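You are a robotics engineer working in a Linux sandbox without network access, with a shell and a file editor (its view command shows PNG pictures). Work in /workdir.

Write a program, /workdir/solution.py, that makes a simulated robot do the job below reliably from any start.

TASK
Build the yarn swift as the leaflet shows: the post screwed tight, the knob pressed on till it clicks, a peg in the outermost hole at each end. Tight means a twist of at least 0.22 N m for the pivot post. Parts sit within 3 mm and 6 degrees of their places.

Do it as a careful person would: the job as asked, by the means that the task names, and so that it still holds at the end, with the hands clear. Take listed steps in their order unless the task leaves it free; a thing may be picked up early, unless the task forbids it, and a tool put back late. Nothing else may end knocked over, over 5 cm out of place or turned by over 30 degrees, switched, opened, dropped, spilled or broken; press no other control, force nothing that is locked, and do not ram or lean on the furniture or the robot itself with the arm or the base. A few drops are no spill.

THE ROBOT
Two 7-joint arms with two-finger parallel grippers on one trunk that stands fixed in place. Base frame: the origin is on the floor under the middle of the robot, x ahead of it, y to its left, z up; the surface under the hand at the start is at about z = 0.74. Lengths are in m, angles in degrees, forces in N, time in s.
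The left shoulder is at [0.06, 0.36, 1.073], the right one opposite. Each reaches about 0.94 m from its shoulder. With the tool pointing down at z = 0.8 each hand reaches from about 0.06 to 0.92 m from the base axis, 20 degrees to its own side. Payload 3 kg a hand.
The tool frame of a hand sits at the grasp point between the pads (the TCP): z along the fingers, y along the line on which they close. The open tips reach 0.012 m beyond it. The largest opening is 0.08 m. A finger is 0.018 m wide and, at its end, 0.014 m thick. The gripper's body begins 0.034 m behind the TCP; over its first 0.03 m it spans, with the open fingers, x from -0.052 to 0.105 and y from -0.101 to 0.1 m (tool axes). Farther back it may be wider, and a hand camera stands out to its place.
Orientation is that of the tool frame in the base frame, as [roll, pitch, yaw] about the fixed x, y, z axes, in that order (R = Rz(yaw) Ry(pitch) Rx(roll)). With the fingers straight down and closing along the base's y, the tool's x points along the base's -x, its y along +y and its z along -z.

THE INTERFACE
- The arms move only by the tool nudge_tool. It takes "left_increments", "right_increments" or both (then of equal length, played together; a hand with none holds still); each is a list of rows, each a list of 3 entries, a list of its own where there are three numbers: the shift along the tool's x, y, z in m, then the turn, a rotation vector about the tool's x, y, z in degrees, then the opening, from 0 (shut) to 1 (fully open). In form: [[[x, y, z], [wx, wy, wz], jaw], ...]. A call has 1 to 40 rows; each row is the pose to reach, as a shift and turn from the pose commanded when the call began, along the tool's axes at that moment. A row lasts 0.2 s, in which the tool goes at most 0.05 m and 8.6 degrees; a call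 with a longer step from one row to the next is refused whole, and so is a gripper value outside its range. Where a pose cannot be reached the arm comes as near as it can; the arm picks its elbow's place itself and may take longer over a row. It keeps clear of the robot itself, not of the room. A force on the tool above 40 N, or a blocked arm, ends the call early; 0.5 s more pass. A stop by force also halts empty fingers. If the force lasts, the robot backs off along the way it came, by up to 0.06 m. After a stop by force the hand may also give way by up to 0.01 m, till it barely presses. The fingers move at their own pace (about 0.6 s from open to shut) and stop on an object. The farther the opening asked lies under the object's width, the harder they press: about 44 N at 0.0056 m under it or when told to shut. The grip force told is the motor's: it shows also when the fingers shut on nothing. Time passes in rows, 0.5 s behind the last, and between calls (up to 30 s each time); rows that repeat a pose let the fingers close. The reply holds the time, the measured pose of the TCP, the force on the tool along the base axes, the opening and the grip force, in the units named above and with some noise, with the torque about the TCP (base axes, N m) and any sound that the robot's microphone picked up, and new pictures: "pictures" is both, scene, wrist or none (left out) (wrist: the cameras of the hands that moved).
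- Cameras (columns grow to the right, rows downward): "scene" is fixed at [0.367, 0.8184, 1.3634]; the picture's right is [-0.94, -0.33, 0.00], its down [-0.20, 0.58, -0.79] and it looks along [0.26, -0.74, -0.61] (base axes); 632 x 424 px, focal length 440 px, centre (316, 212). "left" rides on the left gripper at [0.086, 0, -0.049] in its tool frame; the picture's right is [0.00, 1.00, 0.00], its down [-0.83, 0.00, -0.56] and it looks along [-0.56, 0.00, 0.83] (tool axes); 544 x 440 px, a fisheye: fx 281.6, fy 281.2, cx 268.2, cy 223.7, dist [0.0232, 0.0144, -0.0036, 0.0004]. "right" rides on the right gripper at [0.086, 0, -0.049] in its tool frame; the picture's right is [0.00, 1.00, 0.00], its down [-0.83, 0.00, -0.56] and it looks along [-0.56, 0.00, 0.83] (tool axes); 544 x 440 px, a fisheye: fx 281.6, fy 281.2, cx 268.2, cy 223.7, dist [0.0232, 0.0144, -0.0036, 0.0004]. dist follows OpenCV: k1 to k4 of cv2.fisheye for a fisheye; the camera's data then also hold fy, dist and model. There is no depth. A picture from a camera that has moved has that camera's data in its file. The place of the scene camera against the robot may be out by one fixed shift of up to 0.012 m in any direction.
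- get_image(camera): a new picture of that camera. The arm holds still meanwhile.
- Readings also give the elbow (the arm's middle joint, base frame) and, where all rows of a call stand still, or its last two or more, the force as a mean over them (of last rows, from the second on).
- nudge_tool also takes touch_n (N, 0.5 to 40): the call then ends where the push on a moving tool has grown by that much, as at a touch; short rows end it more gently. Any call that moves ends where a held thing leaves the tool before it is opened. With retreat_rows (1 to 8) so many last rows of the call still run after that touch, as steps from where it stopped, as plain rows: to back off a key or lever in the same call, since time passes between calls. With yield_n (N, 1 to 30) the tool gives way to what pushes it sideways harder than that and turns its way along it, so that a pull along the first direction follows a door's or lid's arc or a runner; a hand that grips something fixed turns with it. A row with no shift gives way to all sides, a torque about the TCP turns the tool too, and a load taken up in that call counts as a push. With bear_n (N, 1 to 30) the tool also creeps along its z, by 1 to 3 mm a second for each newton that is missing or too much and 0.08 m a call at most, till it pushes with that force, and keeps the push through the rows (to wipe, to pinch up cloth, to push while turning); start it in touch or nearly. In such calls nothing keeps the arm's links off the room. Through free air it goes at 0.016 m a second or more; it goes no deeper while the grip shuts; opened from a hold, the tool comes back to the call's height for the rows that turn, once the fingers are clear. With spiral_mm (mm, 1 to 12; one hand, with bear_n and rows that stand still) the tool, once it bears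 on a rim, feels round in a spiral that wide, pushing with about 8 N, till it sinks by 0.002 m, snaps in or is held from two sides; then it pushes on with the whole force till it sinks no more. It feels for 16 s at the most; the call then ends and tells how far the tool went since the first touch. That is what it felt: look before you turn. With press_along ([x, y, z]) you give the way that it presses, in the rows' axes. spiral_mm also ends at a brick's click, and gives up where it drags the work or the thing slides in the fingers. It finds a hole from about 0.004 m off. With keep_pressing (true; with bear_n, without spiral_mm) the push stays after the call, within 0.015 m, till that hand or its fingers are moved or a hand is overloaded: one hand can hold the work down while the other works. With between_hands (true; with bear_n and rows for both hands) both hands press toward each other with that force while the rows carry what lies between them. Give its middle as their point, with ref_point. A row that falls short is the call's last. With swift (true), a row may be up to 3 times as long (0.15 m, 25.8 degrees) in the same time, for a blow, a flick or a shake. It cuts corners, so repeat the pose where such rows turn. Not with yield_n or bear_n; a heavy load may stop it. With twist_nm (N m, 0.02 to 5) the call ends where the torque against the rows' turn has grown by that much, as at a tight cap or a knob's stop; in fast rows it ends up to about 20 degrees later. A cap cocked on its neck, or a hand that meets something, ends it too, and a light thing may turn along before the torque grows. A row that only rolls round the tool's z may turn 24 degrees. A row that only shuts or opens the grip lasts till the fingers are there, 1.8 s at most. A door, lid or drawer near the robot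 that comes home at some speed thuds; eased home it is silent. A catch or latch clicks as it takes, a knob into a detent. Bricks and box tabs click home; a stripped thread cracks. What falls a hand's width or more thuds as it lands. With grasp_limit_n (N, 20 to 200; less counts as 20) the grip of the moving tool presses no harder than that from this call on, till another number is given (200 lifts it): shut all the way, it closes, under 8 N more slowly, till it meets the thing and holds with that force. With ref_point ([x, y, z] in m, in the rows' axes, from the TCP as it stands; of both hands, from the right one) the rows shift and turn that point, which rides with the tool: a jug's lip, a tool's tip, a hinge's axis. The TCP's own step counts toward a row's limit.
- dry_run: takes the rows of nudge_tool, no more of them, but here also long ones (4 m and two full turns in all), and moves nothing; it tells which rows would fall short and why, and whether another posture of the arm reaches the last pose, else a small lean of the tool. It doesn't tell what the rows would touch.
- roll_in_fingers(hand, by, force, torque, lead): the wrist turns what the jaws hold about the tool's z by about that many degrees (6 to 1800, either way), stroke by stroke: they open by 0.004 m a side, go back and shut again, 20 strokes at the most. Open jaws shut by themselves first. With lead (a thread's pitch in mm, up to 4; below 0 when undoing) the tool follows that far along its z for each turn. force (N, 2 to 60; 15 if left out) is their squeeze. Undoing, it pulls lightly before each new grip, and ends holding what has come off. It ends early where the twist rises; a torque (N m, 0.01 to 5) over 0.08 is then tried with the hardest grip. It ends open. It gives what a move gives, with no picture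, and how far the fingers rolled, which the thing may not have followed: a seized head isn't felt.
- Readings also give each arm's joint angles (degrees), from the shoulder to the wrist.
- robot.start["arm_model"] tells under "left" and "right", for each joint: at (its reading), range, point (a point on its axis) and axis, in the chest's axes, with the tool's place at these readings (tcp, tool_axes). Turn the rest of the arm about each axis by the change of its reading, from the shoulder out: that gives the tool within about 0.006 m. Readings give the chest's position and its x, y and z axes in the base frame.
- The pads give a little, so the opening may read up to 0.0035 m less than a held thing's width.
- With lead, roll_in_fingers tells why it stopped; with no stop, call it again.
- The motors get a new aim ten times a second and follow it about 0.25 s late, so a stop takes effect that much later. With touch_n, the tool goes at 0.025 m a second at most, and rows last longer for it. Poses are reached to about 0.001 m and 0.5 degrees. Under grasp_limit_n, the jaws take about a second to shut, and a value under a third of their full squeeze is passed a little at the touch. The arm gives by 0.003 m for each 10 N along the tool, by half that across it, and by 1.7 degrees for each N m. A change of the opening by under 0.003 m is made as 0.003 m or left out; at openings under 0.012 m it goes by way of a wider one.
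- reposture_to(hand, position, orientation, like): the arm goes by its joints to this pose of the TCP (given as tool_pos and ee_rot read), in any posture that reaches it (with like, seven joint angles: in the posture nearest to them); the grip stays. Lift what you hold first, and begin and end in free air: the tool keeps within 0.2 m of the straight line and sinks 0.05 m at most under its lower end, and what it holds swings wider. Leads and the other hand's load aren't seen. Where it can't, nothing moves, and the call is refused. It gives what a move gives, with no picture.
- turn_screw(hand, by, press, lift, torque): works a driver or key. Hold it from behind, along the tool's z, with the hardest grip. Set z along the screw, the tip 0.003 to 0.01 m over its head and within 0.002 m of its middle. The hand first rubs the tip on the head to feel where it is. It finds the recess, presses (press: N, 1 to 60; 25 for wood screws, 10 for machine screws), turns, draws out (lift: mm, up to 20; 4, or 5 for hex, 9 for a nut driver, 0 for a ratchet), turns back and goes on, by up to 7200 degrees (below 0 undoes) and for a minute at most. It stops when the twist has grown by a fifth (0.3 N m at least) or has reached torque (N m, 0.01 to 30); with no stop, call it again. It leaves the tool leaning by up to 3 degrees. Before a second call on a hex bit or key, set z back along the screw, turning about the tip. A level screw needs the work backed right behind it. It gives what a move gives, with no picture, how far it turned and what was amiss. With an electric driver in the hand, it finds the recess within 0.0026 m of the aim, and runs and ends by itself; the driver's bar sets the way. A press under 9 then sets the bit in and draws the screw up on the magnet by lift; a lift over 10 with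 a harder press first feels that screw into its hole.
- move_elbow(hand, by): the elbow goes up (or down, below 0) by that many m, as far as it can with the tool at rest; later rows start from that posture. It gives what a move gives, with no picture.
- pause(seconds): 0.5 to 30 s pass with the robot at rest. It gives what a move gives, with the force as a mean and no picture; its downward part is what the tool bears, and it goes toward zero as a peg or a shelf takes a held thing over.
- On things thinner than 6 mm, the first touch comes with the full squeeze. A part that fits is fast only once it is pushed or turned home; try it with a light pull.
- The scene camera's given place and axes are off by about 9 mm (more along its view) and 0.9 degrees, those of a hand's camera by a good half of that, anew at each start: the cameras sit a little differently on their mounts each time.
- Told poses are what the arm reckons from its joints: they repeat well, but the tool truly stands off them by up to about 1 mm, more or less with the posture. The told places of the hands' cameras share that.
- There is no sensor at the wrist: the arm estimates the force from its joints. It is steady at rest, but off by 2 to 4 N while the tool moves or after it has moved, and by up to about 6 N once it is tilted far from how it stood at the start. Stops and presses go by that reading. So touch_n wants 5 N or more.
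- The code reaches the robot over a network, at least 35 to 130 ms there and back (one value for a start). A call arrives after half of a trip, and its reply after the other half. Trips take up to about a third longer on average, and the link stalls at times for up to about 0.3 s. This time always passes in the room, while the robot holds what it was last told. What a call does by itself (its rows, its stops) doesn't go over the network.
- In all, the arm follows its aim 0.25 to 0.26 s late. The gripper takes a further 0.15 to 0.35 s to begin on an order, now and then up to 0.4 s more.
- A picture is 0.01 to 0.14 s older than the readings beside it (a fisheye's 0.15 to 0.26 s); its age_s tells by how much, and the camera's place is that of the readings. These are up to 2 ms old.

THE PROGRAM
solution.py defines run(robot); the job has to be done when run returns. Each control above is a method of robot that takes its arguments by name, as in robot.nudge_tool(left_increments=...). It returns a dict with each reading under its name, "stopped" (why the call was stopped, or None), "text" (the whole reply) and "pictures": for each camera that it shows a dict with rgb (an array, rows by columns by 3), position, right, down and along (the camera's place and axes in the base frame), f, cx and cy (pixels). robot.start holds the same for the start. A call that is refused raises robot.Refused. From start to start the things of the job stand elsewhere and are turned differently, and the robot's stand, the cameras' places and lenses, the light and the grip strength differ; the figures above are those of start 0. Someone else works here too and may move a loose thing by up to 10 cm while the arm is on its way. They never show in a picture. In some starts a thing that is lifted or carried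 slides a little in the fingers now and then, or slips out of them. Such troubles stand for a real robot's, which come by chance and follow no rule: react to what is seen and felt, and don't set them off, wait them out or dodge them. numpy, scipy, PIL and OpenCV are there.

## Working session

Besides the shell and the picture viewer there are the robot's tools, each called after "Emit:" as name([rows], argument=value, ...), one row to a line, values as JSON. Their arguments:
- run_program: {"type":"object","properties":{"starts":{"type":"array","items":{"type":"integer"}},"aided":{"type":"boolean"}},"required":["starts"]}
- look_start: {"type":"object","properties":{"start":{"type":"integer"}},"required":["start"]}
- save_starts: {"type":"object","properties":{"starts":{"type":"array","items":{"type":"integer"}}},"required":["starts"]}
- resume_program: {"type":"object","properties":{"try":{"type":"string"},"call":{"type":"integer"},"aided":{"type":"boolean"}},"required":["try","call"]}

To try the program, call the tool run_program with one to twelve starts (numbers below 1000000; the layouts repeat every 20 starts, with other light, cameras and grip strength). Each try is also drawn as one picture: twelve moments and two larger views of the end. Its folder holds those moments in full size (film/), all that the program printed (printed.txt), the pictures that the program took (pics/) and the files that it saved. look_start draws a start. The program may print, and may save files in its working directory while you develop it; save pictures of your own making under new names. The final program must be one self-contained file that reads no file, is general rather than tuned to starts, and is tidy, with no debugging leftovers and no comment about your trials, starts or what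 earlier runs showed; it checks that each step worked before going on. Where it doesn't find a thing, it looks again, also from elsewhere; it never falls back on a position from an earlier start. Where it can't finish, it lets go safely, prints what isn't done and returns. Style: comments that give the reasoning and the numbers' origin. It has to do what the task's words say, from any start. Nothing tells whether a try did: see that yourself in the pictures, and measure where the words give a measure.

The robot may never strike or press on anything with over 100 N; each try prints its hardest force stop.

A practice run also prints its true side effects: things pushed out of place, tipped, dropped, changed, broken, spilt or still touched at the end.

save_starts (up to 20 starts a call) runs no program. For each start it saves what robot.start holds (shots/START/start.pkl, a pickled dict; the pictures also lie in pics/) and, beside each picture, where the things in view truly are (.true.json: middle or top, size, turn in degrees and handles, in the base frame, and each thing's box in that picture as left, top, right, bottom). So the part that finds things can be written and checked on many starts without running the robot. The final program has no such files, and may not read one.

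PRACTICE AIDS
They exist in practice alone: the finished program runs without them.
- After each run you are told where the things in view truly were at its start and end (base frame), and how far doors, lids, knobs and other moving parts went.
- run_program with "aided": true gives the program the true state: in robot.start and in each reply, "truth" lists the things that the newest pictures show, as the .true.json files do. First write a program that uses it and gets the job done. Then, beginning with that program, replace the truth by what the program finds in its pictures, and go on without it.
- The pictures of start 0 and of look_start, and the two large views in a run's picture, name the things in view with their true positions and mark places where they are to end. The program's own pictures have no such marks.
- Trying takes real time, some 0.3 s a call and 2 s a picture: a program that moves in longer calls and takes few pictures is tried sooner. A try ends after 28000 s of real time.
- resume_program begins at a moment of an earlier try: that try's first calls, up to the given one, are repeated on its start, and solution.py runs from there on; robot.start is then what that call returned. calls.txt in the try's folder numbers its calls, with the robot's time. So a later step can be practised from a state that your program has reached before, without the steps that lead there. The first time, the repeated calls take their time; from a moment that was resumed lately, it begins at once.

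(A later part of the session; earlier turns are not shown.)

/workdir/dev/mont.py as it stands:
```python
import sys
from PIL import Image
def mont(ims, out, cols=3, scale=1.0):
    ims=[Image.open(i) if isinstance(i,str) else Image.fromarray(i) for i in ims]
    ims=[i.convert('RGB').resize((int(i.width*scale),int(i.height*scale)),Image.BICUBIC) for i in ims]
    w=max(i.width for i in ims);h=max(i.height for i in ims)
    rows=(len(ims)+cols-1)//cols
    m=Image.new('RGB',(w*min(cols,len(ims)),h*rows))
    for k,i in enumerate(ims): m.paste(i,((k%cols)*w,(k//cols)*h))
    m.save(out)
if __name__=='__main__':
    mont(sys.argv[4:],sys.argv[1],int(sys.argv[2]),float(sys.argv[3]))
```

View /workdir/v/a.png

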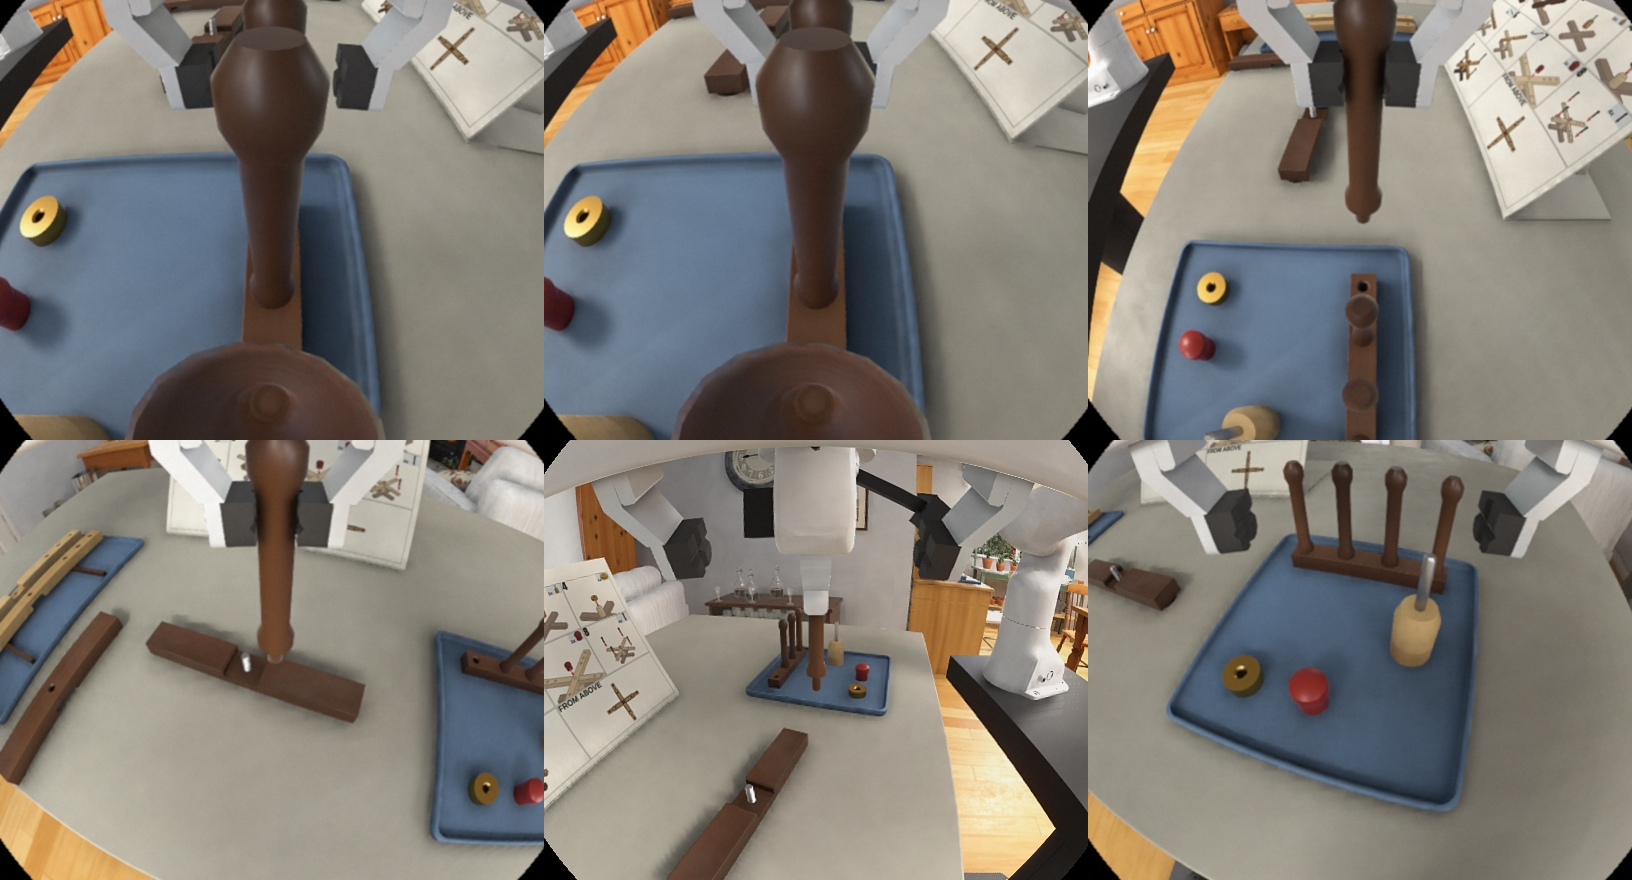

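```bash
cd /workdir; cat > dev/p1_geom.py <<'EOF'
import cv2
import numpy as np
from scipy.spatial.transform import Rotation

# ----------------------------------------------------------------------------- frames

X, Y, Z = np.eye(3)
DOWN = np.diag([-1.0, 1.0, -1.0])        # tool axes with the fingers down and the camera on the robot's side
CAMERA_AT = np.array([0.086, 0.0, -0.049])  # hand camera in the tool frame, from the data sheet


def turn(vector):
    """Rotation matrix of a rotation vector in degrees."""
    return Rotation.from_rotvec(vector, degrees=True).as_matrix()


def turn_vector(matrix):
    return Rotation.from_matrix(matrix).as_rotvec(degrees=True)


def unit(v):
    return v / np.linalg.norm(v, axis=-1, keepdims=True)


def heading(v):
    return np.degrees(np.arctan2(v[1], v[0]))


def level(angle):
    """Level unit vector with that heading."""
    return turn(angle * Z)[:, 0]


def wrap(angle, period=360.0):
    return (angle + period / 2) % period - period / 2


def angle_between(a, b):
    return np.degrees(np.arctan2(np.linalg.norm(np.cross(a, b)), a @ b))


def swing(a, b):
    """The smallest rotation that takes direction a to direction b."""
    axis = np.cross(a, b)
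    return turn(axis / (np.linalg.norm(axis) + 1e-12) * angle_between(a, b))


class Pose:
    """A rigid placement: position p and axes R (as columns)."""

    def __init__(self, p=(0, 0, 0), R=np.eye(3)):
        self.p, self.R = np.array(p, float), np.array(R, float)

    def __matmul__(self, other):
        return Pose(self.p + self.R @ other.p, self.R @ other.R)

    def __call__(self, points):
        return np.asarray(points, float) @ self.R.T + self.p

    def inverse(self):
        return Pose(-self.R.T @ self.p, self.R.T)

    def shifted(self, by):
        return Pose(self.p + by, self.R)

    def raised(self, by):
        return self.shifted(by * Z)

    def at_height(self, z):
        return self.raised(z - self.p[2])

    def turned(self, R, about):
        return Pose(about + R @ (self.p - about), R @ self.R)


def flat(p, yaw=0.0):
    return Pose(p, turn(yaw * Z))


# ----------------------------------------------------------------------------- pictures


class View:
    """One picture with its camera. `mount` is the camera's calibration: a shared, mutable list with one Pose."""

    def __init__(self, picture, mount):
        self.rgb = picture["rgb"].astype(np.float32)
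        axes = np.column_stack([picture["right"], picture["down"], picture["along"]])
        self.told = Pose(picture["position"], Rotation.from_matrix(axes).as_matrix())
        self.mount = mount
        self.focal = np.array([picture["f"], picture.get("fy", picture["f"])])
        self.centre = np.array([picture["cx"], picture["cy"]], float)
        self.dist = picture["dist"] if picture.get("model") == "fisheye" else None
        self.solids = []      # (shape, pose) of the robot's own parts that block this view

    @property
    def pose(self):
        return self.told @ self.mount[0]

    def pixels(self, local):
        """Pixel positions of points given in the camera's frame."""
        if self.dist is None:
            return local[..., :2] / np.maximum(local[..., 2:], 1e-6) * self.focal + self.centre
        r = np.linalg.norm(local[..., :2], axis=-1, keepdims=True) + 1e-12
        t = np.arctan2(r, local[..., 2:])
        k1, k2, k3, k4 = self.dist
        bent = t * (1 + t**2 * (k1 + t**2 * (k2 + t**2 * (k3 + t**2 * k4))))
        return local[..., :2] / r * bent * self.focal + self.centre

    def project(self, points):
        return self.pixels(self.pose.inverse()(points))

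    def inside(self, uv, margin=3):
        h, w = self.rgb.shape[:2]
        ok = (uv[..., 0] > margin) & (uv[..., 0] < w - 1 - margin) & (uv[..., 1] > margin) & (uv[..., 1] < h - 1 - margin)
        if self.dist is not None:
            ok &= np.linalg.norm(uv - [w / 2, h / 2], axis=-1) < 0.565 * w - margin   # the lens's image circle
        return ok

    def sample(self, uv, image=None):
        flat_uv = uv.reshape(len(uv), -1, 2).astype(np.float32)
        image = self.rgb if image is None else image
        return cv2.remap(image, flat_uv[..., 0], flat_uv[..., 1], cv2.INTER_LINEAR).reshape(uv.shape[:-1] + image.shape[2:])
EOF
cat > dev/t_meas.py <<'EOF'
# first look at the shapes: magnified crops
import pickle,sys,numpy as np,cv2
sys.path.insert(0,'dev')
from mont import mont
exec(open('dev/p1_geom.py').read())
log=pickle.load(open('runs/004_start2/log.pkl','rb'))
def crop(i,P,s=50):
    v=View(log[i]['pic'],[Pose()]); uv=v.project(np.array(P)).astype(int)
    im=cv2.getRectSubPix(log[i]['pic']['rgb'],(2*s,2*s),(float(uv[0]),float(uv[1])))
    im=(255*(im/255.)**0.7).astype(np.uint8)
    return np.rot90(cv2.resize(im,(480,480),interpolation=cv2.INTER_CUBIC),2)
ims=[crop(1,[0.431,-0.298,0.76]),crop(2,[0.414,-0.24,0.751]),crop(3,[0.51,-0.337,0.792],80),crop(7,[0.583,0.006,0.758],60),
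 crop(9,[0.458,0.194,0.759],70),crop(12,[0.592,0.493,0.749],55),crop(14,[0.562,0.337,0.762],50),crop(1,[0.575,-0.255,0.803],70)]
mont(ims,'v/a.png',4,1.0)
EOF
python3 dev/t_meas.py
```

```text
(no output)
```

View /workdir/v/a.png

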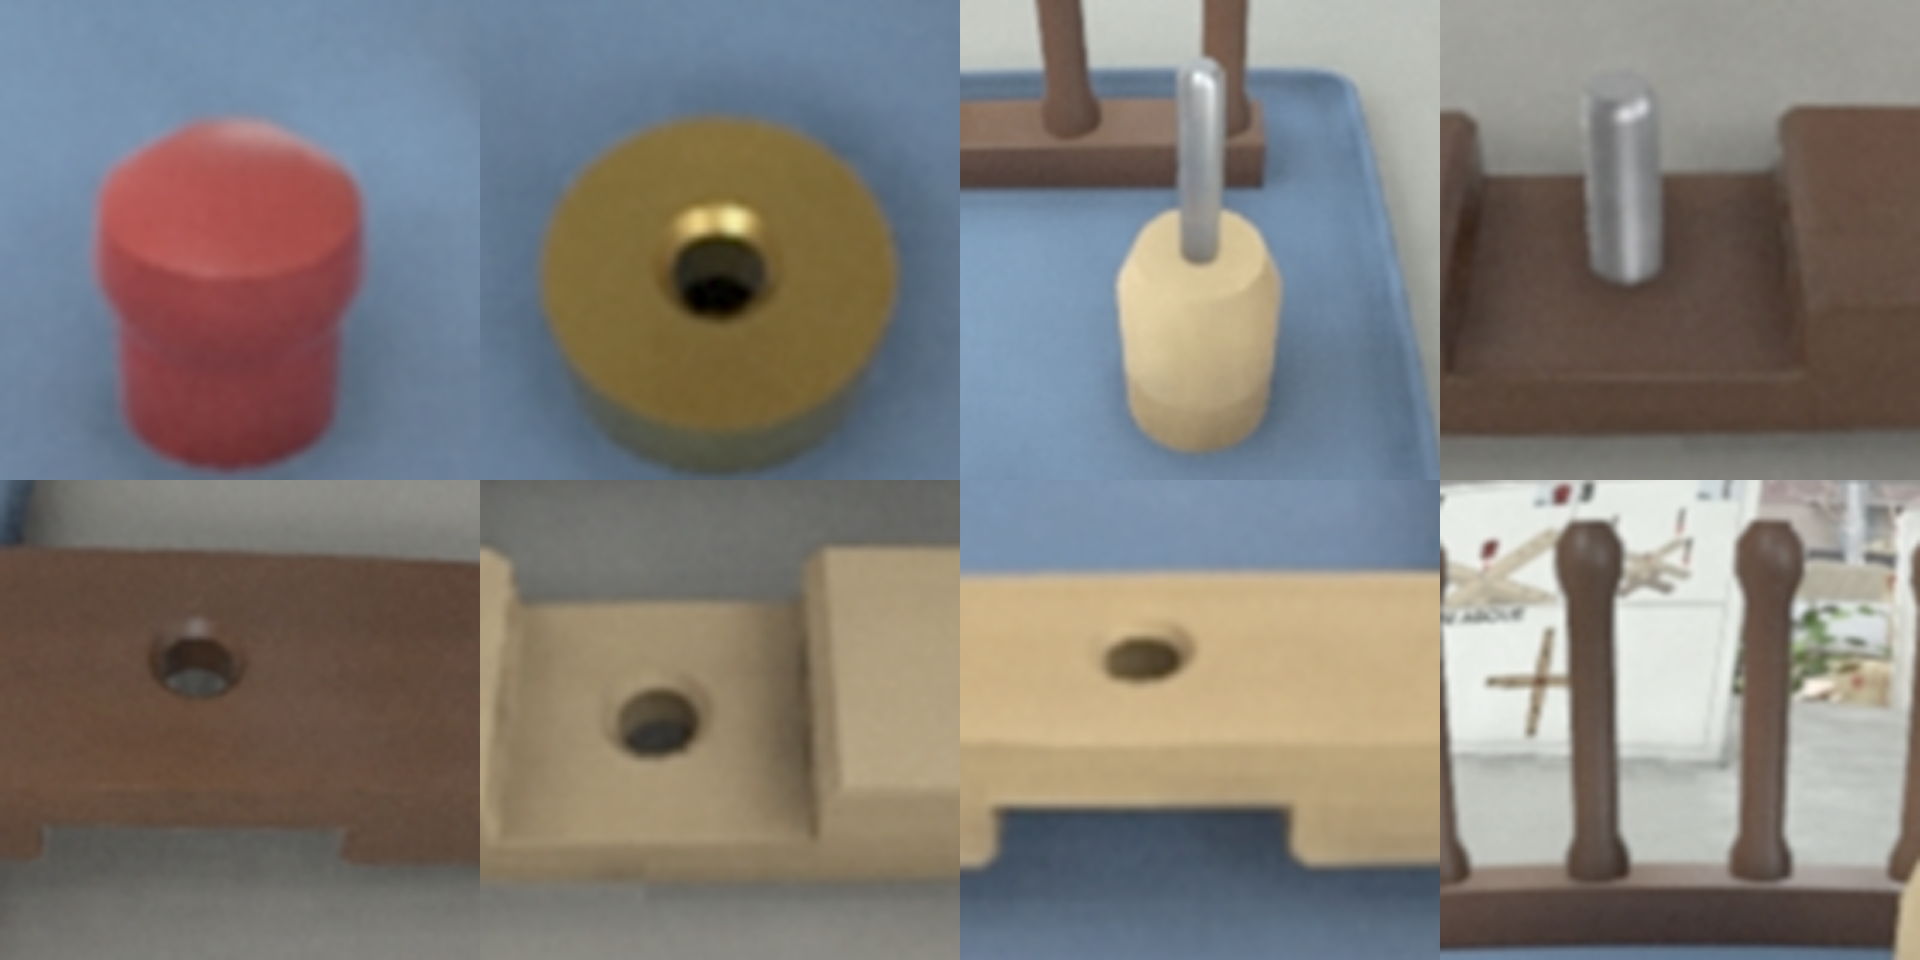

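```bash
cd /workdir; cat > dev/p2_shapes.py <<'EOF'


# ----------------------------------------------------------------------------- shapes of the parts

MM = 0.001
OUTLINE, CREASE, BORE, STEEL = range(4)   # kinds of edge; each is searched for in its own way


def ring(radius, count):
    a = (np.arange(count) + 0.5) * 2 * np.pi / count
    out = np.column_stack([np.cos(a), np.sin(a), np.zeros(count)])
    return out * radius, out, np.cross(Z, out)


class Shape:
    """Sharp edges are kept as samples: point, tangent and the normals of the two faces that meet there."""

    def __init__(self):
        self.sharp = [np.zeros((0, 3))] * 4 + [np.zeros(0, int)]
        self.cones = []       # (r0, z0, r1, z1, kind): bands of a turned body, whose outline depends on the eye
        self.boxes = []       # (low corner, high corner), for hiding
        self.profiles = []    # (z, r) of turned bodies, for hiding

    def add_sharp(self, points, tangent, normal_a, normal_b, kind):
        new = [np.broadcast_to(v, points.shape) for v in (points, tangent, normal_a, normal_b)]
        self.sharp = [np.concatenate(pair) for pair in zip(self.sharp, new + [np.full(len(points), kind)])]

    def add_line(self, a, b, normal_a, normal_b, spacing):
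        count = max(1, int(np.linalg.norm(b - a) / spacing))
        points = a + np.outer((np.arange(count) + 0.5) / count, b - a)
        self.add_sharp(points, unit(b - a), normal_a, normal_b, OUTLINE)

    def add_turned(self, profile, kind=OUTLINE):
        """A body of revolution about z; the profile is (radius, height) in mm from the foot up."""
        profile = np.array(profile, float) * MM
        closed = np.vstack([[0, profile[0, 1]], profile, [0, profile[-1, 1]]])
        steps = unit(np.diff(closed, axis=0))
        normals = np.column_stack([steps[:, 1], -steps[:, 0]])
        for (r, z), below, above in zip(profile, normals, normals[1:]):
            if below[0] * above[1] - below[1] * above[0] > 0.05:     # only convex rims can be part of the outline
                points, out, tangent = ring(r, max(12, int(2 * np.pi * r / (2.5 * MM))))
                self.add_sharp(points + z * Z, tangent, out * below[0] + below[1] * Z, out * above[0] + above[1] * Z, kind)
        self.cones += [(*a, *b, kind) for a, b in zip(profile, profile[1:]) if b[1] - a[1] > 1.4 * MM]
        self.profiles.append((profile[:, 1], profile[:, 0]))

    def add_bore(self, centre, side):
        """The dark mouth of an 8.8 mm bore, at the bottom of its 2 mm chamfer; `side` is the way it opens (+-1)."""
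        points, out, tangent = ring(BORE_RADIUS, 14)
        self.add_sharp(points + centre - side * BORE_CHAMFER * Z, tangent, out, side * Z, BORE)

    def holds(self, points, margin=0.0):
        """Which points lie inside the shape grown by `margin`."""
        hit = np.zeros(points.shape[:-1], bool)
        for low, high in self.boxes:
            hit |= np.all((points > low - margin) & (points < high + margin), axis=-1)
        for z, r in self.profiles:
            hit |= ((points[..., 2] > z[0] - margin) & (points[..., 2] < z[-1] + margin)
                    & (np.hypot(points[..., 0], points[..., 1]) < np.interp(points[..., 2], z, r) + margin))
        return hit

    def edges(self, eye):
        """Points, tangents, outward directions and kinds of the edges that face an eye (in the shape's frame)."""
        points, tangents, a, b, kinds = self.sharp
        to_eye = unit(eye - points)
        fa, fb = np.sum(a * to_eye, 1), np.sum(b * to_eye, 1)
        bore = kinds == BORE
        outline = ~bore & (np.maximum(fa, fb) > 0.03) & (np.minimum(fa, fb) < 0.03)
        crease = (kinds == OUTLINE) & (np.minimum(fa, fb) > 0.3) & (np.sum(a * b, 1) < 0.3)
        keep = outline | crease | (bore & (fb > 0.72))       # from flatter views the chamfer's rim hides the bore
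        found = [(points[keep], tangents[keep], np.where(bore[:, None], a, a + b)[keep], np.where(crease, CREASE, kinds)[keep])]
        rho, azimuth = np.hypot(eye[0], eye[1]) + 1e-9, np.arctan2(eye[1], eye[0])
        for r0, z0, r1, z1, kind in self.cones:
            slope = (r1 - r0) / (z1 - z0)
            cosine = (r0 + slope * (eye[2] - z0)) / rho      # where the band's surface is edge-on to the eye
            if abs(cosine) < 0.9:
                count = max(1, int((z1 - z0) / (2.5 * MM)))
                t = ((np.arange(count) + 0.5) / count)[:, None]
                for side in (-1, 1):
                    out = level(np.degrees(azimuth + side * np.arccos(cosine)))
                    on = out * (r0 + t * (r1 - r0)) + Z * (z0 + t * (z1 - z0))
                    found.append((on, np.tile(unit(out * slope + Z), (count, 1)), np.tile(out - slope * Z, (count, 1)), np.full(count, kind)))
        return [np.concatenate(column) for column in zip(*found)]


def notched_bar(length, width, height, notch_side, holes):
    """A bar along x with a half-depth lap notch as wide as itself; its frame is at the middle of its top face."""
    shape = Shape()
    l, w, h, n, c = length / 2, width / 2, height, width / 2 + NOTCH_PLAY, NOTCH_CHAMFER
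    side_view = np.array([(-l, -h), (l, -h), (l, 0), (n + c, 0), (n, -c), (n, -h / 2), (-n, -h / 2), (-n, -c), (-n - c, 0), (-l, 0)])
    if notch_side < 0:
        side_view = (side_view * [1, -1] - [0, h])[::-1]
    corners = np.column_stack([side_view[:, 0], np.zeros(len(side_view)), side_view[:, 1]])
    steps = unit(np.roll(corners, -1, 0) - corners)
    normals = np.cross(Y, steps)
    for i, corner in enumerate(corners):
        following = corners[(i + 1) % len(corners)]
        if np.linalg.norm(following - corner) > 2 * c:
            for side in (-1, 1):
                shape.add_line(corner + side * w * Y, following + side * w * Y, normals[i], side * Y, 5 * MM)
        if normals[i - 1] @ steps[i] < 0:      # convex
            shape.add_line(corner - w * Y, corner + w * Y, normals[i - 1], normals[i], 3 * MM)
    web = (-h, -h / 2) if notch_side > 0 else (-h / 2, 0)
    shape.boxes = [(np.array(low), np.array(high)) for low, high in
                   [((-l, -w, -h), (-n, w, 0)), ((n, -w, -h), (l, w, 0)), ((-l, -w, web[0]), (l, w, web[1]))]]
    for x in holes:
        shape.add_bore(np.array([x, 0, web[1] if x == 0 else 0]), 1)
    shape.length, shape.width, shape.height = length, width, height
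    return shape


def turned(profile, steel=None, bore=False):
    """A part turned about z; its frame is at the middle of its foot."""
    shape = Shape()
    shape.add_turned(profile)
    if steel:
        shape.add_turned(steel, STEEL)
    shape.height = max(z[-1] for z, _ in shape.profiles)
    shape.width = 2 * max(r for r, _ in profile) * MM
    if bore:
        shape.add_bore(shape.height * Z, 1)
    return shape


# All sizes were measured in calibrated close-ups of the kit.
BORE_RADIUS, BORE_CHAMFER = 4.4 * MM, 2 * MM
NOTCH_PLAY, NOTCH_CHAMFER = 0.4 * MM, 2 * MM
ARM_HOLES = np.array([-160, -130, -95, 0, 95, 130, 160]) * MM
STUD_BAR = notched_bar(242 * MM, 36 * MM, 20 * MM, 1, [])
STUD_BAR.add_turned([(4, -10), (4, 13), (3, 14)], STEEL)
CROSS_FOOT = notched_bar(242 * MM, 36 * MM, 20 * MM, -1, [0])
LOWER_ARM = notched_bar(360 * MM, 30 * MM, 18 * MM, 1, ARM_HOLES)
UPPER_ARM = notched_bar(360 * MM, 30 * MM, 18 * MM, -1, ARM_HOLES)
POST = turned([(17, 0), (17, 42), (13, 50)], steel=[(4, 50), (4, 92), (2.5, 94)])
COLLAR = turned([(16, 0), (16, 12)], bore=True)
KNOB = turned([(12, 0), (12, 15), (14, 20), (14, 25), (5, 31)])
PEG = turned([(3, 0), (4, 1.5), (4, 16), (8, 16), (8, 20), (6, 26), (6, 94), (9, 100), (9, 106), (5, 112)])
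EOF
cat > dev/p3_fit.py <<'EOF'


# ----------------------------------------------------------------------------- fitting shapes to edges


def warmth(rgb):
    """All parts are brown, tan, brass or red; the table is grey and the trays are blue."""
    return (rgb[..., 0] - rgb[..., 2]) / (rgb.sum(-1) + 30.0)


class Part:
    def __init__(self, shape, pose):
        self.shape, self.pose = shape, pose
        self.support = 0.0     # share of its visible outline that the last fit found in the pictures


def hidden(points, eye, solids):
    """Which points have one of the (shape, pose, margin) solids between them and the eye."""
    depths = np.concatenate([np.arange(2, 20, 2), np.arange(20, 220, 5)]) * MM
    gap = np.linalg.norm(eye - points, axis=1)[:, None]
    trail = points[:, None] + unit(eye - points)[:, None] * np.minimum(depths, gap)[..., None]
    blocked = np.zeros(len(points), bool)
    for shape, pose, margin in solids:
        blocked |= shape.holds(pose.inverse()(trail), margin).any(1)
    return blocked


def visible_edges(part, view, others):
    """The part's edge samples that the view should show: points, tangents, outward directions (own frame), kinds."""
    eye = view.pose.p
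    edges = part.shape.edges(part.pose.inverse()(eye))
    world = part.pose(edges[0])
    keep = view.inside(view.project(world), 6) & ((world - eye) @ view.pose.R[:, 2] > 0.01)
    solids = [(o.shape, o.pose, -0.3 * MM) for o in others if o is not part] + view.solids
    own = [(part.shape, part.pose, -0.3 * MM)]
    plain = keep & (edges[3] != BORE)       # bores are not cut out of the solids
    keep[plain] = ~hidden(world[plain], eye, own)
    keep[keep] = ~hidden(world[keep], eye, solids)
    return [column[keep] for column in edges]


def find_edges(part, view, edges, reach):
    """Looks across each edge sample, `reach` pixels either way. Gives the found pixel, the normal and a weight."""
    points, tangents, outward, kinds = edges
    uv = view.project(part.pose(points))
    along = unit(view.project(part.pose(points + 0.2 * MM * tangents)) - uv + 1e-9)
    normal = along[:, ::-1] * [1, -1]
    normal *= np.where(np.sum(normal * (view.project(part.pose(points + 0.2 * MM * outward)) - uv), 1) < 0, -1, 1)[:, None]
    s = np.arange(-reach - 2.5, reach + 2.6, 0.5)
    line = uv[:, None] + s[None, :, None] * normal[:, None]
    colour = sum(view.sample(line + k * along[:, None]) for k in (-1.2, 0, 1.2)) / 3
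    inner, outer, s = colour[:, :-10], colour[:, 10:], s[5:-5]       # 2.5 px inside and outside of each candidate
    step = colour[:, 7:-3] - colour[:, 3:-7]
    strength = np.linalg.norm(step, axis=2)
    warm_in = warmth(inner) - view.grey
    fall = warmth(inner) - warmth(outer)
    # An outline has the part's warm colour inside; a bore is darker inside; steel is colourless inside.
    belief = np.select([kinds[:, None] == k for k in (OUTLINE, CREASE, BORE)],
                       [np.clip(warm_in / 0.05, 0.05, 1) * np.clip(0.5 + fall / 0.15, 0.15, 1),
                        np.clip(np.minimum(warm_in, warmth(outer) - view.grey) / 0.06, 0, 1) * np.clip(1 - np.abs(fall) / 0.12, 0, 1),
                        1.0 * (step.sum(2) > 0)],
                       np.clip(1.5 - np.abs(warm_in) / 0.1, 0.1, 1))
    peak = np.zeros_like(strength, bool)
    peak[:, 1:-1] = (strength[:, 1:-1] >= strength[:, :-2]) & (strength[:, 1:-1] > strength[:, 2:])
    score = peak * belief * np.sqrt(strength) * np.exp(-0.5 * (s / (1.2 * reach)) ** 2)
    rows, best = np.arange(len(uv)), np.clip(score.argmax(1), 1, len(s) - 2)
    before, here, after = (strength[rows, best + k] for k in (-1, 0, 1))
    offset = s[best] + 0.5 * np.clip(0.5 * (before - after) / np.minimum(before - 2 * here + after, -1e-6), -1, 1)
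    weight = (score[rows, best] > 0) * belief[rows, best] * np.clip((here - 5) / 20, 0, 1)    # 5 grey levels is grain
    return uv + offset[:, None] * normal, normal, weight * np.where(kinds == CREASE, 0.3, 1.0)


def nudged(pose, by):
    """A pose moved by six numbers: mm along and degrees about the base axes."""
    return Pose(pose.p + by[:3] * MM, turn(by[3:]) @ pose.R)


def fit(parts, views, slack, reaches=(10, 6, 4, 3, 2.5), others=(), mount=None):
    """Moves the parts till their edges lie on those in the views (Gauss-Newton with Cauchy weights).

    `slack` is how far each part may be from its present pose (sigmas: mm and degrees, base axes).
    With `mount`, that camera's calibration is fitted as well."""
    slack = np.broadcast_to(np.array(slack, float), (len(parts), 6)).ravel()
    if mount is not None:
        slack = np.concatenate([slack, [5, 5, 5, 0.6, 0.6, 0.6]])      # the mount's stated scatter
    moved = np.zeros(len(slack))
    for reach in reaches:
        pairs = []
        for i, part in enumerate(parts):
            for view in views:
                edges = visible_edges(part, view, list(parts) + list(others))
                if len(edges[0]):
                    pairs.append((i, part, view, edges, *find_edges(part, view, edges, reach)))
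        for _ in range(3):
            normal_matrix, gradient = np.diag(1 / slack**2), -moved / slack**2
            found, expected = np.zeros(len(parts)), np.zeros(len(parts))
            for i, part, view, edges, target, normal, weight in pairs:
                camera, world = view.pose, part.pose(edges[0])
                local = camera.inverse()(world)
                uv = view.pixels(local)
                miss = np.sum((target - uv) * normal, 1)
                slope = np.column_stack([np.sum((view.pixels(local + 1e-5 * d) - uv) * normal, 1) / 1e-5 for d in (X, Y, Z)])
                in_base = slope @ camera.R.T
                jacobian = np.zeros((len(uv), len(slack)))
                jacobian[:, 6 * i:6 * i + 6] = np.hstack([in_base * MM, np.radians(np.cross(world - part.pose.p, in_base))])
                if view.mount is mount:
                    jacobian[:, -6:] = -np.hstack([slope * MM, np.radians(np.cross(local, slope))])
                w = 0.5 * weight / (1 + (miss / (0.3 * reach)) ** 2)
                normal_matrix += jacobian.T @ (jacobian * w[:, None])
                gradient += jacobian.T @ (w * miss)
                outline = edges[3] == OUTLINE
                found[i] += np.sum(outline & (weight > 0.2) & (np.abs(miss) < 1.5))
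                expected[i] += outline.sum()
            delta = np.linalg.solve(normal_matrix, gradient)
            moved += delta
            for i, part in enumerate(parts):
                part.pose = nudged(part.pose, delta[6 * i:6 * i + 6])
                part.support = found[i] / max(expected[i], 15)
            if mount is not None:
                mount[0] = mount[0] @ nudged(Pose(), delta[-6:])
EOF
cat > dev/dbg.py <<'EOF'
import pickle,sys,numpy as np,cv2
sys.path.insert(0,'/workdir/dev')
from mont import mont
np.set_printoptions(precision=4,suppress=True,linewidth=160)
def overlay(view, parts, scale=2, box=None, found=True, gamma=0.8):
    im=(255*(np.clip(view.rgb,0,255)/255.)**gamma).astype(np.uint8)
    if box is None: x0,y0,x1,y1=0,0,im.shape[1],im.shape[0]
    else: x0,y0,x1,y1=box
    im=cv2.copyMakeBorder(im,200,200,200,200,cv2.BORDER_CONSTANT)[y0+200:y1+200,x0+200:x1+200]
    im=cv2.resize(im,None,fx=scale,fy=scale,interpolation=cv2.INTER_CUBIC)
    for p in parts:
        e=visible_edges(p,view,parts)
        if not len(e[0]): continue
        uv=view.project(p.pose(e[0]))
        for q,k in zip(uv,e[3]):
            cv2.circle(im,tuple((((q-[x0,y0]+.5)*scale-.5)*16).astype(int).tolist()),20,[(0,255,0),(255,255,0),(255,0,255),(0,255,255)][k],-1,cv2.LINE_AA,4)
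    return np.ascontiguousarray(np.rot90(im,2))
def around(view,P,s):
    u=view.project(np.array(P)).astype(int); return (u[0]-s,u[1]-s,u[0]+s,u[1]+s)
def pstr(pose):
    return f"{pose.p*1000} yaw {heading(pose.R[:,0]):.2f} up {np.degrees(pose.R[:2,2])}"
def truth_part(t):
    n=t['name']; c=np.array(t['centre'],float)
    if n=='studded foot bar': return Part(STUD_BAR, flat([c[0],c[1],t['foot_top_z'][0]+0.023],t['yaw']))
    if n=='cross foot': return Part(CROSS_FOOT, flat(c+[0,0,0.0115],t['yaw']))
    if n=='notched arm': return Part(LOWER_ARM if t['tilt']<90 else UPPER_ARM, flat(c+[0,0,0.009],t['yaw']))
    s={'bearing collar':COLLAR,'pivot post':POST,'axle knob':KNOB,'yarn peg':PEG}.get(n)
    if s: return Part(s, flat([c[0],c[1],t['foot_top_z'][0]]))
EOF
cat > dev/t_meas.py <<'EOF'
for f in ('p1_geom','p2_shapes','p3_fit','dbg'): exec(open(f'dev/{f}.py').read())
View.grey=0
log=pickle.load(open('runs/006_start5/log.pkl','rb'))
import json
T=json.load(open('shots/5/pics/000_scene.true.json'))['things']
parts=[p for p in map(truth_part,T) if p]
mt={'left':[Pose()],'right':[Pose()]}
V=[View(l['pic'],mt[l['cam']]) for l in log]
sl=[1,1,1,1,1,1]
right=[p for p in parts if p.shape in (STUD_BAR,POST,COLLAR,KNOB,PEG)]
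left=[p for p in parts if p.shape in (LOWER_ARM,UPPER_ARM,CROSS_FOOT)]
import time;t=time.time()
fit(right,V[:12],sl,reaches=(14,14,10,6,4,3,2.5),mount=mt['right'])
fit(left,V[12:18],sl,reaches=(14,14,10,6,4,3,2.5),mount=mt['left'])
print(time.time()-t)
for h in mt: print(h,mt[h][0].p*1000,turn_vector(mt[h][0].R))
for p in parts: print(pstr(p.pose),round(p.support,2))
mont([overlay(V[i],parts,1.8) for i in (1,8,13,16)],'v/a.png',2)
pickle.dump((mt,[p.pose for p in parts]),open('v/cal5.pkl','wb'))
EOF
python3 dev/t_meas.py
```

```text
1.974827527999878
left [-2.5574  1.2469 -2.3667] [-0.8062 -0.4601 -0.48  ]
right [-1.8781 -2.8167  7.1584] [ 0.2813  0.499  -0.5198]
[567.691  -67.8958 763.1241] yaw -109.82 up [ 0.2445 -0.0732] 0.81
[525.9118 162.2613 761.8245] yaw -20.19 up [ 0.0784 -0.0026] 0.75
[ 428.2196 -305.3788  744.9519] yaw 0.00 up [ 0.0999 -0.0287] 0.97
[708.2173 375.6905 770.48  ] yaw -17.14 up [ 0.0913 -0.2196] 0.96
[688.0326 310.2957 770.3098] yaw -17.14 up [ 0.0945 -0.133 ] 0.97
[ 574.908  -337.4485  746.3585] yaw -0.01 up [ 0.3674 -0.031 ] 0.8
[ 563.5889 -380.9644  746.3579] yaw 0.00 up [ 0.2181 -0.1324] 0.74
[ 551.7918 -424.5342  746.2085] yaw -0.00 up [ 0.1897 -0.1623] 0.77
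[ 540.5442 -468.2609  746.4382] yaw -0.01 up [-0.3711  0.0303] 0.73
[ 459.6632 -438.7021  744.8251] yaw 0.00 up [ 0.2466 -0.0524] 0.94
[ 412.4468 -363.4412  744.6535] yaw -0.00 up [-0.5336  0.3942] 0.85
```

View /workdir/v/a.png

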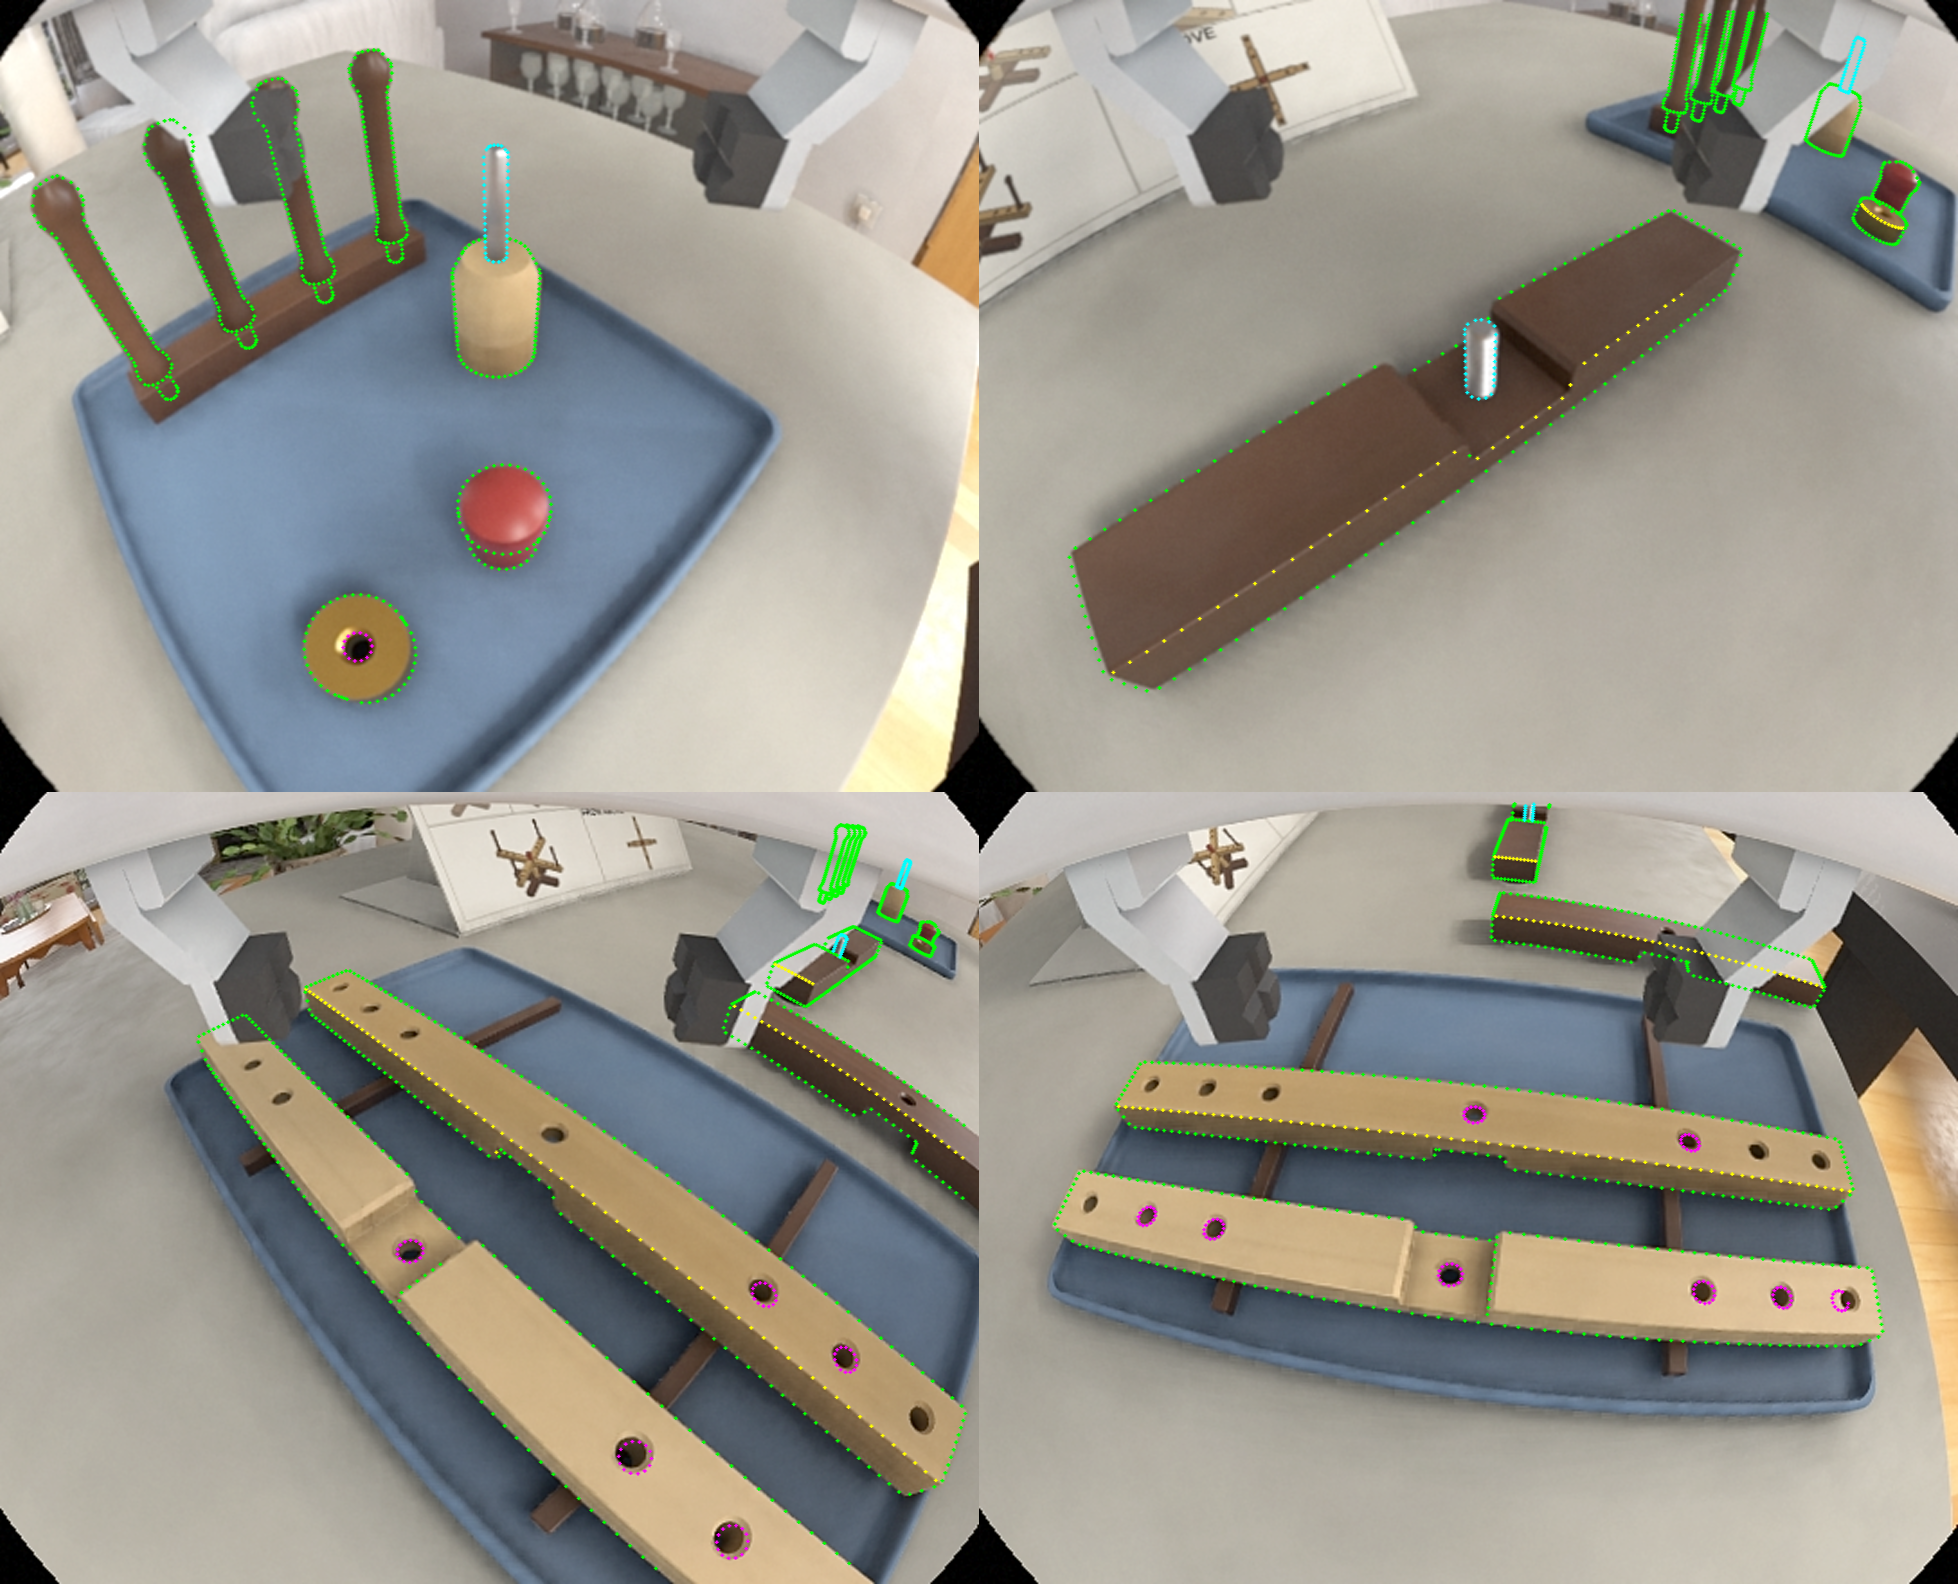

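```bash
cd /workdir; sed -i 's/\[-160, -130, -95, 0, 95, 130, 160\]/[-165, -130, -95, 0, 95, 130, 165]/' dev/p2_shapes.py; cat >> dev/t_meas.py <<'EOF'
def plane(view, origin, ex, ey, w, h, res=0.1):
    xs=np.arange(-w/2,w/2,res)*MM; ys=np.arange(h/2,-h/2,-res)*MM
    P=origin+xs[None,:,None]*ex+ys[:,None,None]*ey
    im=view.sample(view.project(P)); im=(255*(np.clip(im,0,255)/255)**0.7).astype(np.uint8).copy()
    for i,x in enumerate(xs):
        if abs(x/MM/5-round(x/MM/5))<res/10: im[::4,i]=(0,255,0) if abs(x)>1e-6 else (255,0,0)
    for i,y in enumerate(ys):
        if abs(y/MM/5-round(y/MM/5))<res/10: im[i,::4]=(0,255,0) if abs(y)>1e-6 else (255,0,0)
    return im
for name,sh,idx in (('post',POST,range(7)),('knob',KNOB,range(7)),('collar',COLLAR,range(7)),('peg',PEG,range(7)),('stud',STUD_BAR,range(7,12)),('lower',LOWER_ARM,range(12,18)),('upper',UPPER_ARM,range(12,18))):
    acc={}
    for p in parts:
        if p.shape is not sh: continue
        for i in idx:
            v=V[i]; e=visible_edges(p,v,parts)
            if not len(e[0]): continue
            tg,n,w=find_edges(p,v,e,3); W=p.pose(e[0]); miss=np.sum((tg-v.project(W))*n,1)*np.linalg.norm(W-v.pose.p,axis=1)/281*1000
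            for q,t,k,m,ww in zip(*e[:2],e[3],miss,w):
                if ww<0.2: continue
                if sh.boxes: key=(int(k),'xyz'[np.argmax(abs(t))],round(q[2]*1000), round(abs(q[0])*1000) if abs(t[1])>.99 and k==0 else -1) if k<2 else (int(k),round(abs(q[0])*200)*5 if k==2 and 0 else 0)
                else: key=(int(k),'rim' if abs(t[2])<.01 else 'side',round(q[2]*1000) if abs(t[2])<.01 else round(q[2]*200)*5)
                acc.setdefault(key,[]).append(m)
    print(name,'; '.join(f"{k} {np.median(a):+.2f}" for k,a in sorted(acc.items()) if len(a)>8))
v=V[22]; c=np.array([0.5,-0.102,0.91])
post=[p for p in parts if p.shape is POST][0]; peg=[p for p in parts if p.shape is PEG][0]; knob=[p for p in parts if p.shape is KNOB][0]
def side(v,P,w,h):
    d=unit((P-v.pose.p)*[1,1,0]); return plane(v,P,np.cross(d,Z),Z,w,h,0.125)
up=[p for p in parts if p.shape is UPPER_ARM][0]
ims=[side(v,np.array([0.5,-0.102,0.925]),40,120),side(V[4],post.pose.p+0.05*Z,50,120),side(V[4],peg.pose.p+0.05*Z,40,140),plane(V[15],up.pose([-0.135,0,0]),up.pose.R[:,1],up.pose.R[:,0],40,120,0.125)]
mont(ims,'v/a.png',4)
# fingers
for i in (0,18,20):
    l=log[i]; s=l['state']; tool=Pose(s['right_tool_pos'],Rotation.from_euler('xyz',s['right_ee_rot'],degrees=True).as_matrix())
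    ims.append(plane(V[i],tool([0.009,0,-0.02]),-tool.R[:,1],-tool.R[:,2],200,80,0.2))
mont(ims[4:],'v/b.png',1)
EOF
python3 dev/t_meas.py
```

```text
1.9291043281555176
left [-2.6214  1.2877 -2.6633] [-0.7962 -0.4425 -0.4692]
right [-1.8781 -2.8167  7.1584] [ 0.2813  0.499  -0.5198]
[567.691  -67.8958 763.1241] yaw -109.82 up [ 0.2445 -0.0732] 0.81
[525.8503 162.1166 761.8625] yaw -20.24 up [0.1148 0.014 ] 0.75
[ 428.2196 -305.3788  744.9519] yaw 0.00 up [ 0.0999 -0.0287] 0.97
[708.2543 375.7109 770.5069] yaw -17.14 up [ 0.0686 -0.3214] 0.94
[687.954  310.2659 770.3212] yaw -17.15 up [ 0.0959 -0.1198] 0.96
[ 574.908  -337.4485  746.3585] yaw -0.01 up [ 0.3674 -0.031 ] 0.8
[ 563.5889 -380.9644  746.3579] yaw 0.00 up [ 0.2181 -0.1324] 0.74
[ 551.7918 -424.5342  746.2085] yaw -0.00 up [ 0.1897 -0.1623] 0.77
[ 540.5442 -468.2609  746.4382] yaw -0.01 up [-0.3711  0.0303] 0.73
[ 459.6632 -438.7021  744.8251] yaw 0.00 up [ 0.2466 -0.0524] 0.94
[ 412.4468 -363.4412  744.6535] yaw -0.00 up [-0.5336  0.3942] 0.85
post (0, 'rim', 0) -0.01; (0, 'rim', 42) -0.34; (0, 'rim', 50) +0.17; (0, 'side', 0) +0.11; (0, 'side', 5) +0.08; (0, 'side', 10) +0.03; (0, 'side', 15) +0.10; (0, 'side', 20) +0.10; (0, 'side', 25) +0.12; (0, 'side', 30) +0.17; (0, 'side', 35) +0.14; (0, 'side', 40) +0.12; (0, 'side', 45) -0.32; (0, 'side', 50) +0.12; (3, 'rim', 50) -0.23; (3, 'rim', 92) -0.44; (3, 'rim', 94) +0.21; (3, 'side', 50) -0.15; (3, 'side', 55) -0.12; (3, 'side', 60) -0.14; (3, 'side', 65) -0.04; (3, 'side', 70) -0.12; (3, 'side', 75) -0.13; (3, 'side', 80) -0.04; (3, 'side', 85) -0.02; (3, 'side', 90) -0.29; (3, 'side', 95) -0.25
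knob (0, 'rim', 0) -0.31; (0, 'rim', 20) -0.43; (0, 'rim', 25) -0.48; (0, 'side', 0) -0.37; (0, 'side', 5) -0.33; (0, 'side', 10) -0.26; (0, 'side', 20) -0.36; (0, 'side', 25) -0.50
collar (0, 'rim', 0) -0.21; (0, 'rim', 12) -0.02; (0, 'side', 0) -0.37; (0, 'side', 5) -0.37; (0, 'side', 10) -0.10; (2, 'rim', 10) -0.32
peg (0, 'rim', 0) -1.07; (0, 'rim', 2) -0.67; (0, 'rim', 16) +0.44; (0, 'rim', 20) +0.68; (0, 'rim', 100) -0.32; (0, 'rim', 106) -0.30; (0, 'rim', 112) +0.33; (0, 'side', 20) +0.74; (0, 'side', 25) +0.67; (0, 'side', 30) +0.22; (0, 'side', 35) +0.23; (0, 'side', 40) +0.24; (0, 'side', 45) +0.21; (0, 'side', 50) +0.22; (0, 'side', 55) +0.20; (0, 'side', 60) +0.28; (0, 'side', 65) +0.18; (0, 'side', 70) +0.19; (0, 'side', 75) +0.19; (0, 'side', 80) +0.20; (0, 'side', 85) +0.17; (0, 'side', 90) +0.23; (0, 'side', 95) +0.80; (0, 'side', 100) -0.14; (0, 'side', 105) -0.28; (0, 'side', 110) +0.10
stud (0, 'x', -20, -1) -0.28; (0, 'x', -10, -1) -0.08; (0, 'x', 0, -1) -0.08; (0, 'y', -20, 121) -0.56; (0, 'y', -2, 18) -1.61; (0, 'y', 0, 20) +0.23; (0, 'y', 0, 121) -0.76; (0, 'z', -6, -1) -0.18; (1, 'x', 0, -1) -0.50; (3, 0) -0.12
lower (0, 'x', -18, -1) -0.00; (0, 'x', -9, -1) -0.06; (0, 'x', 0, -1) -0.03; (0, 'y', -2, 15) -0.33; (0, 'y', 0, 180) +0.63; (0, 'z', -15, -1) +0.42; (0, 'z', -9, -1) +0.25; (0, 'z', -6, -1) +0.03; (0, 'z', -3, -1) -0.58; (1, 'x', 0, -1) +0.14; (2, 0) -0.16
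upper (0, 'x', -18, -1) -0.02; (0, 'x', -9, -1) -0.05; (0, 'x', 0, -1) -0.03; (0, 'y', 0, 180) +0.62; (1, 'x', 0, -1) +0.10; (2, 0) -0.17
```

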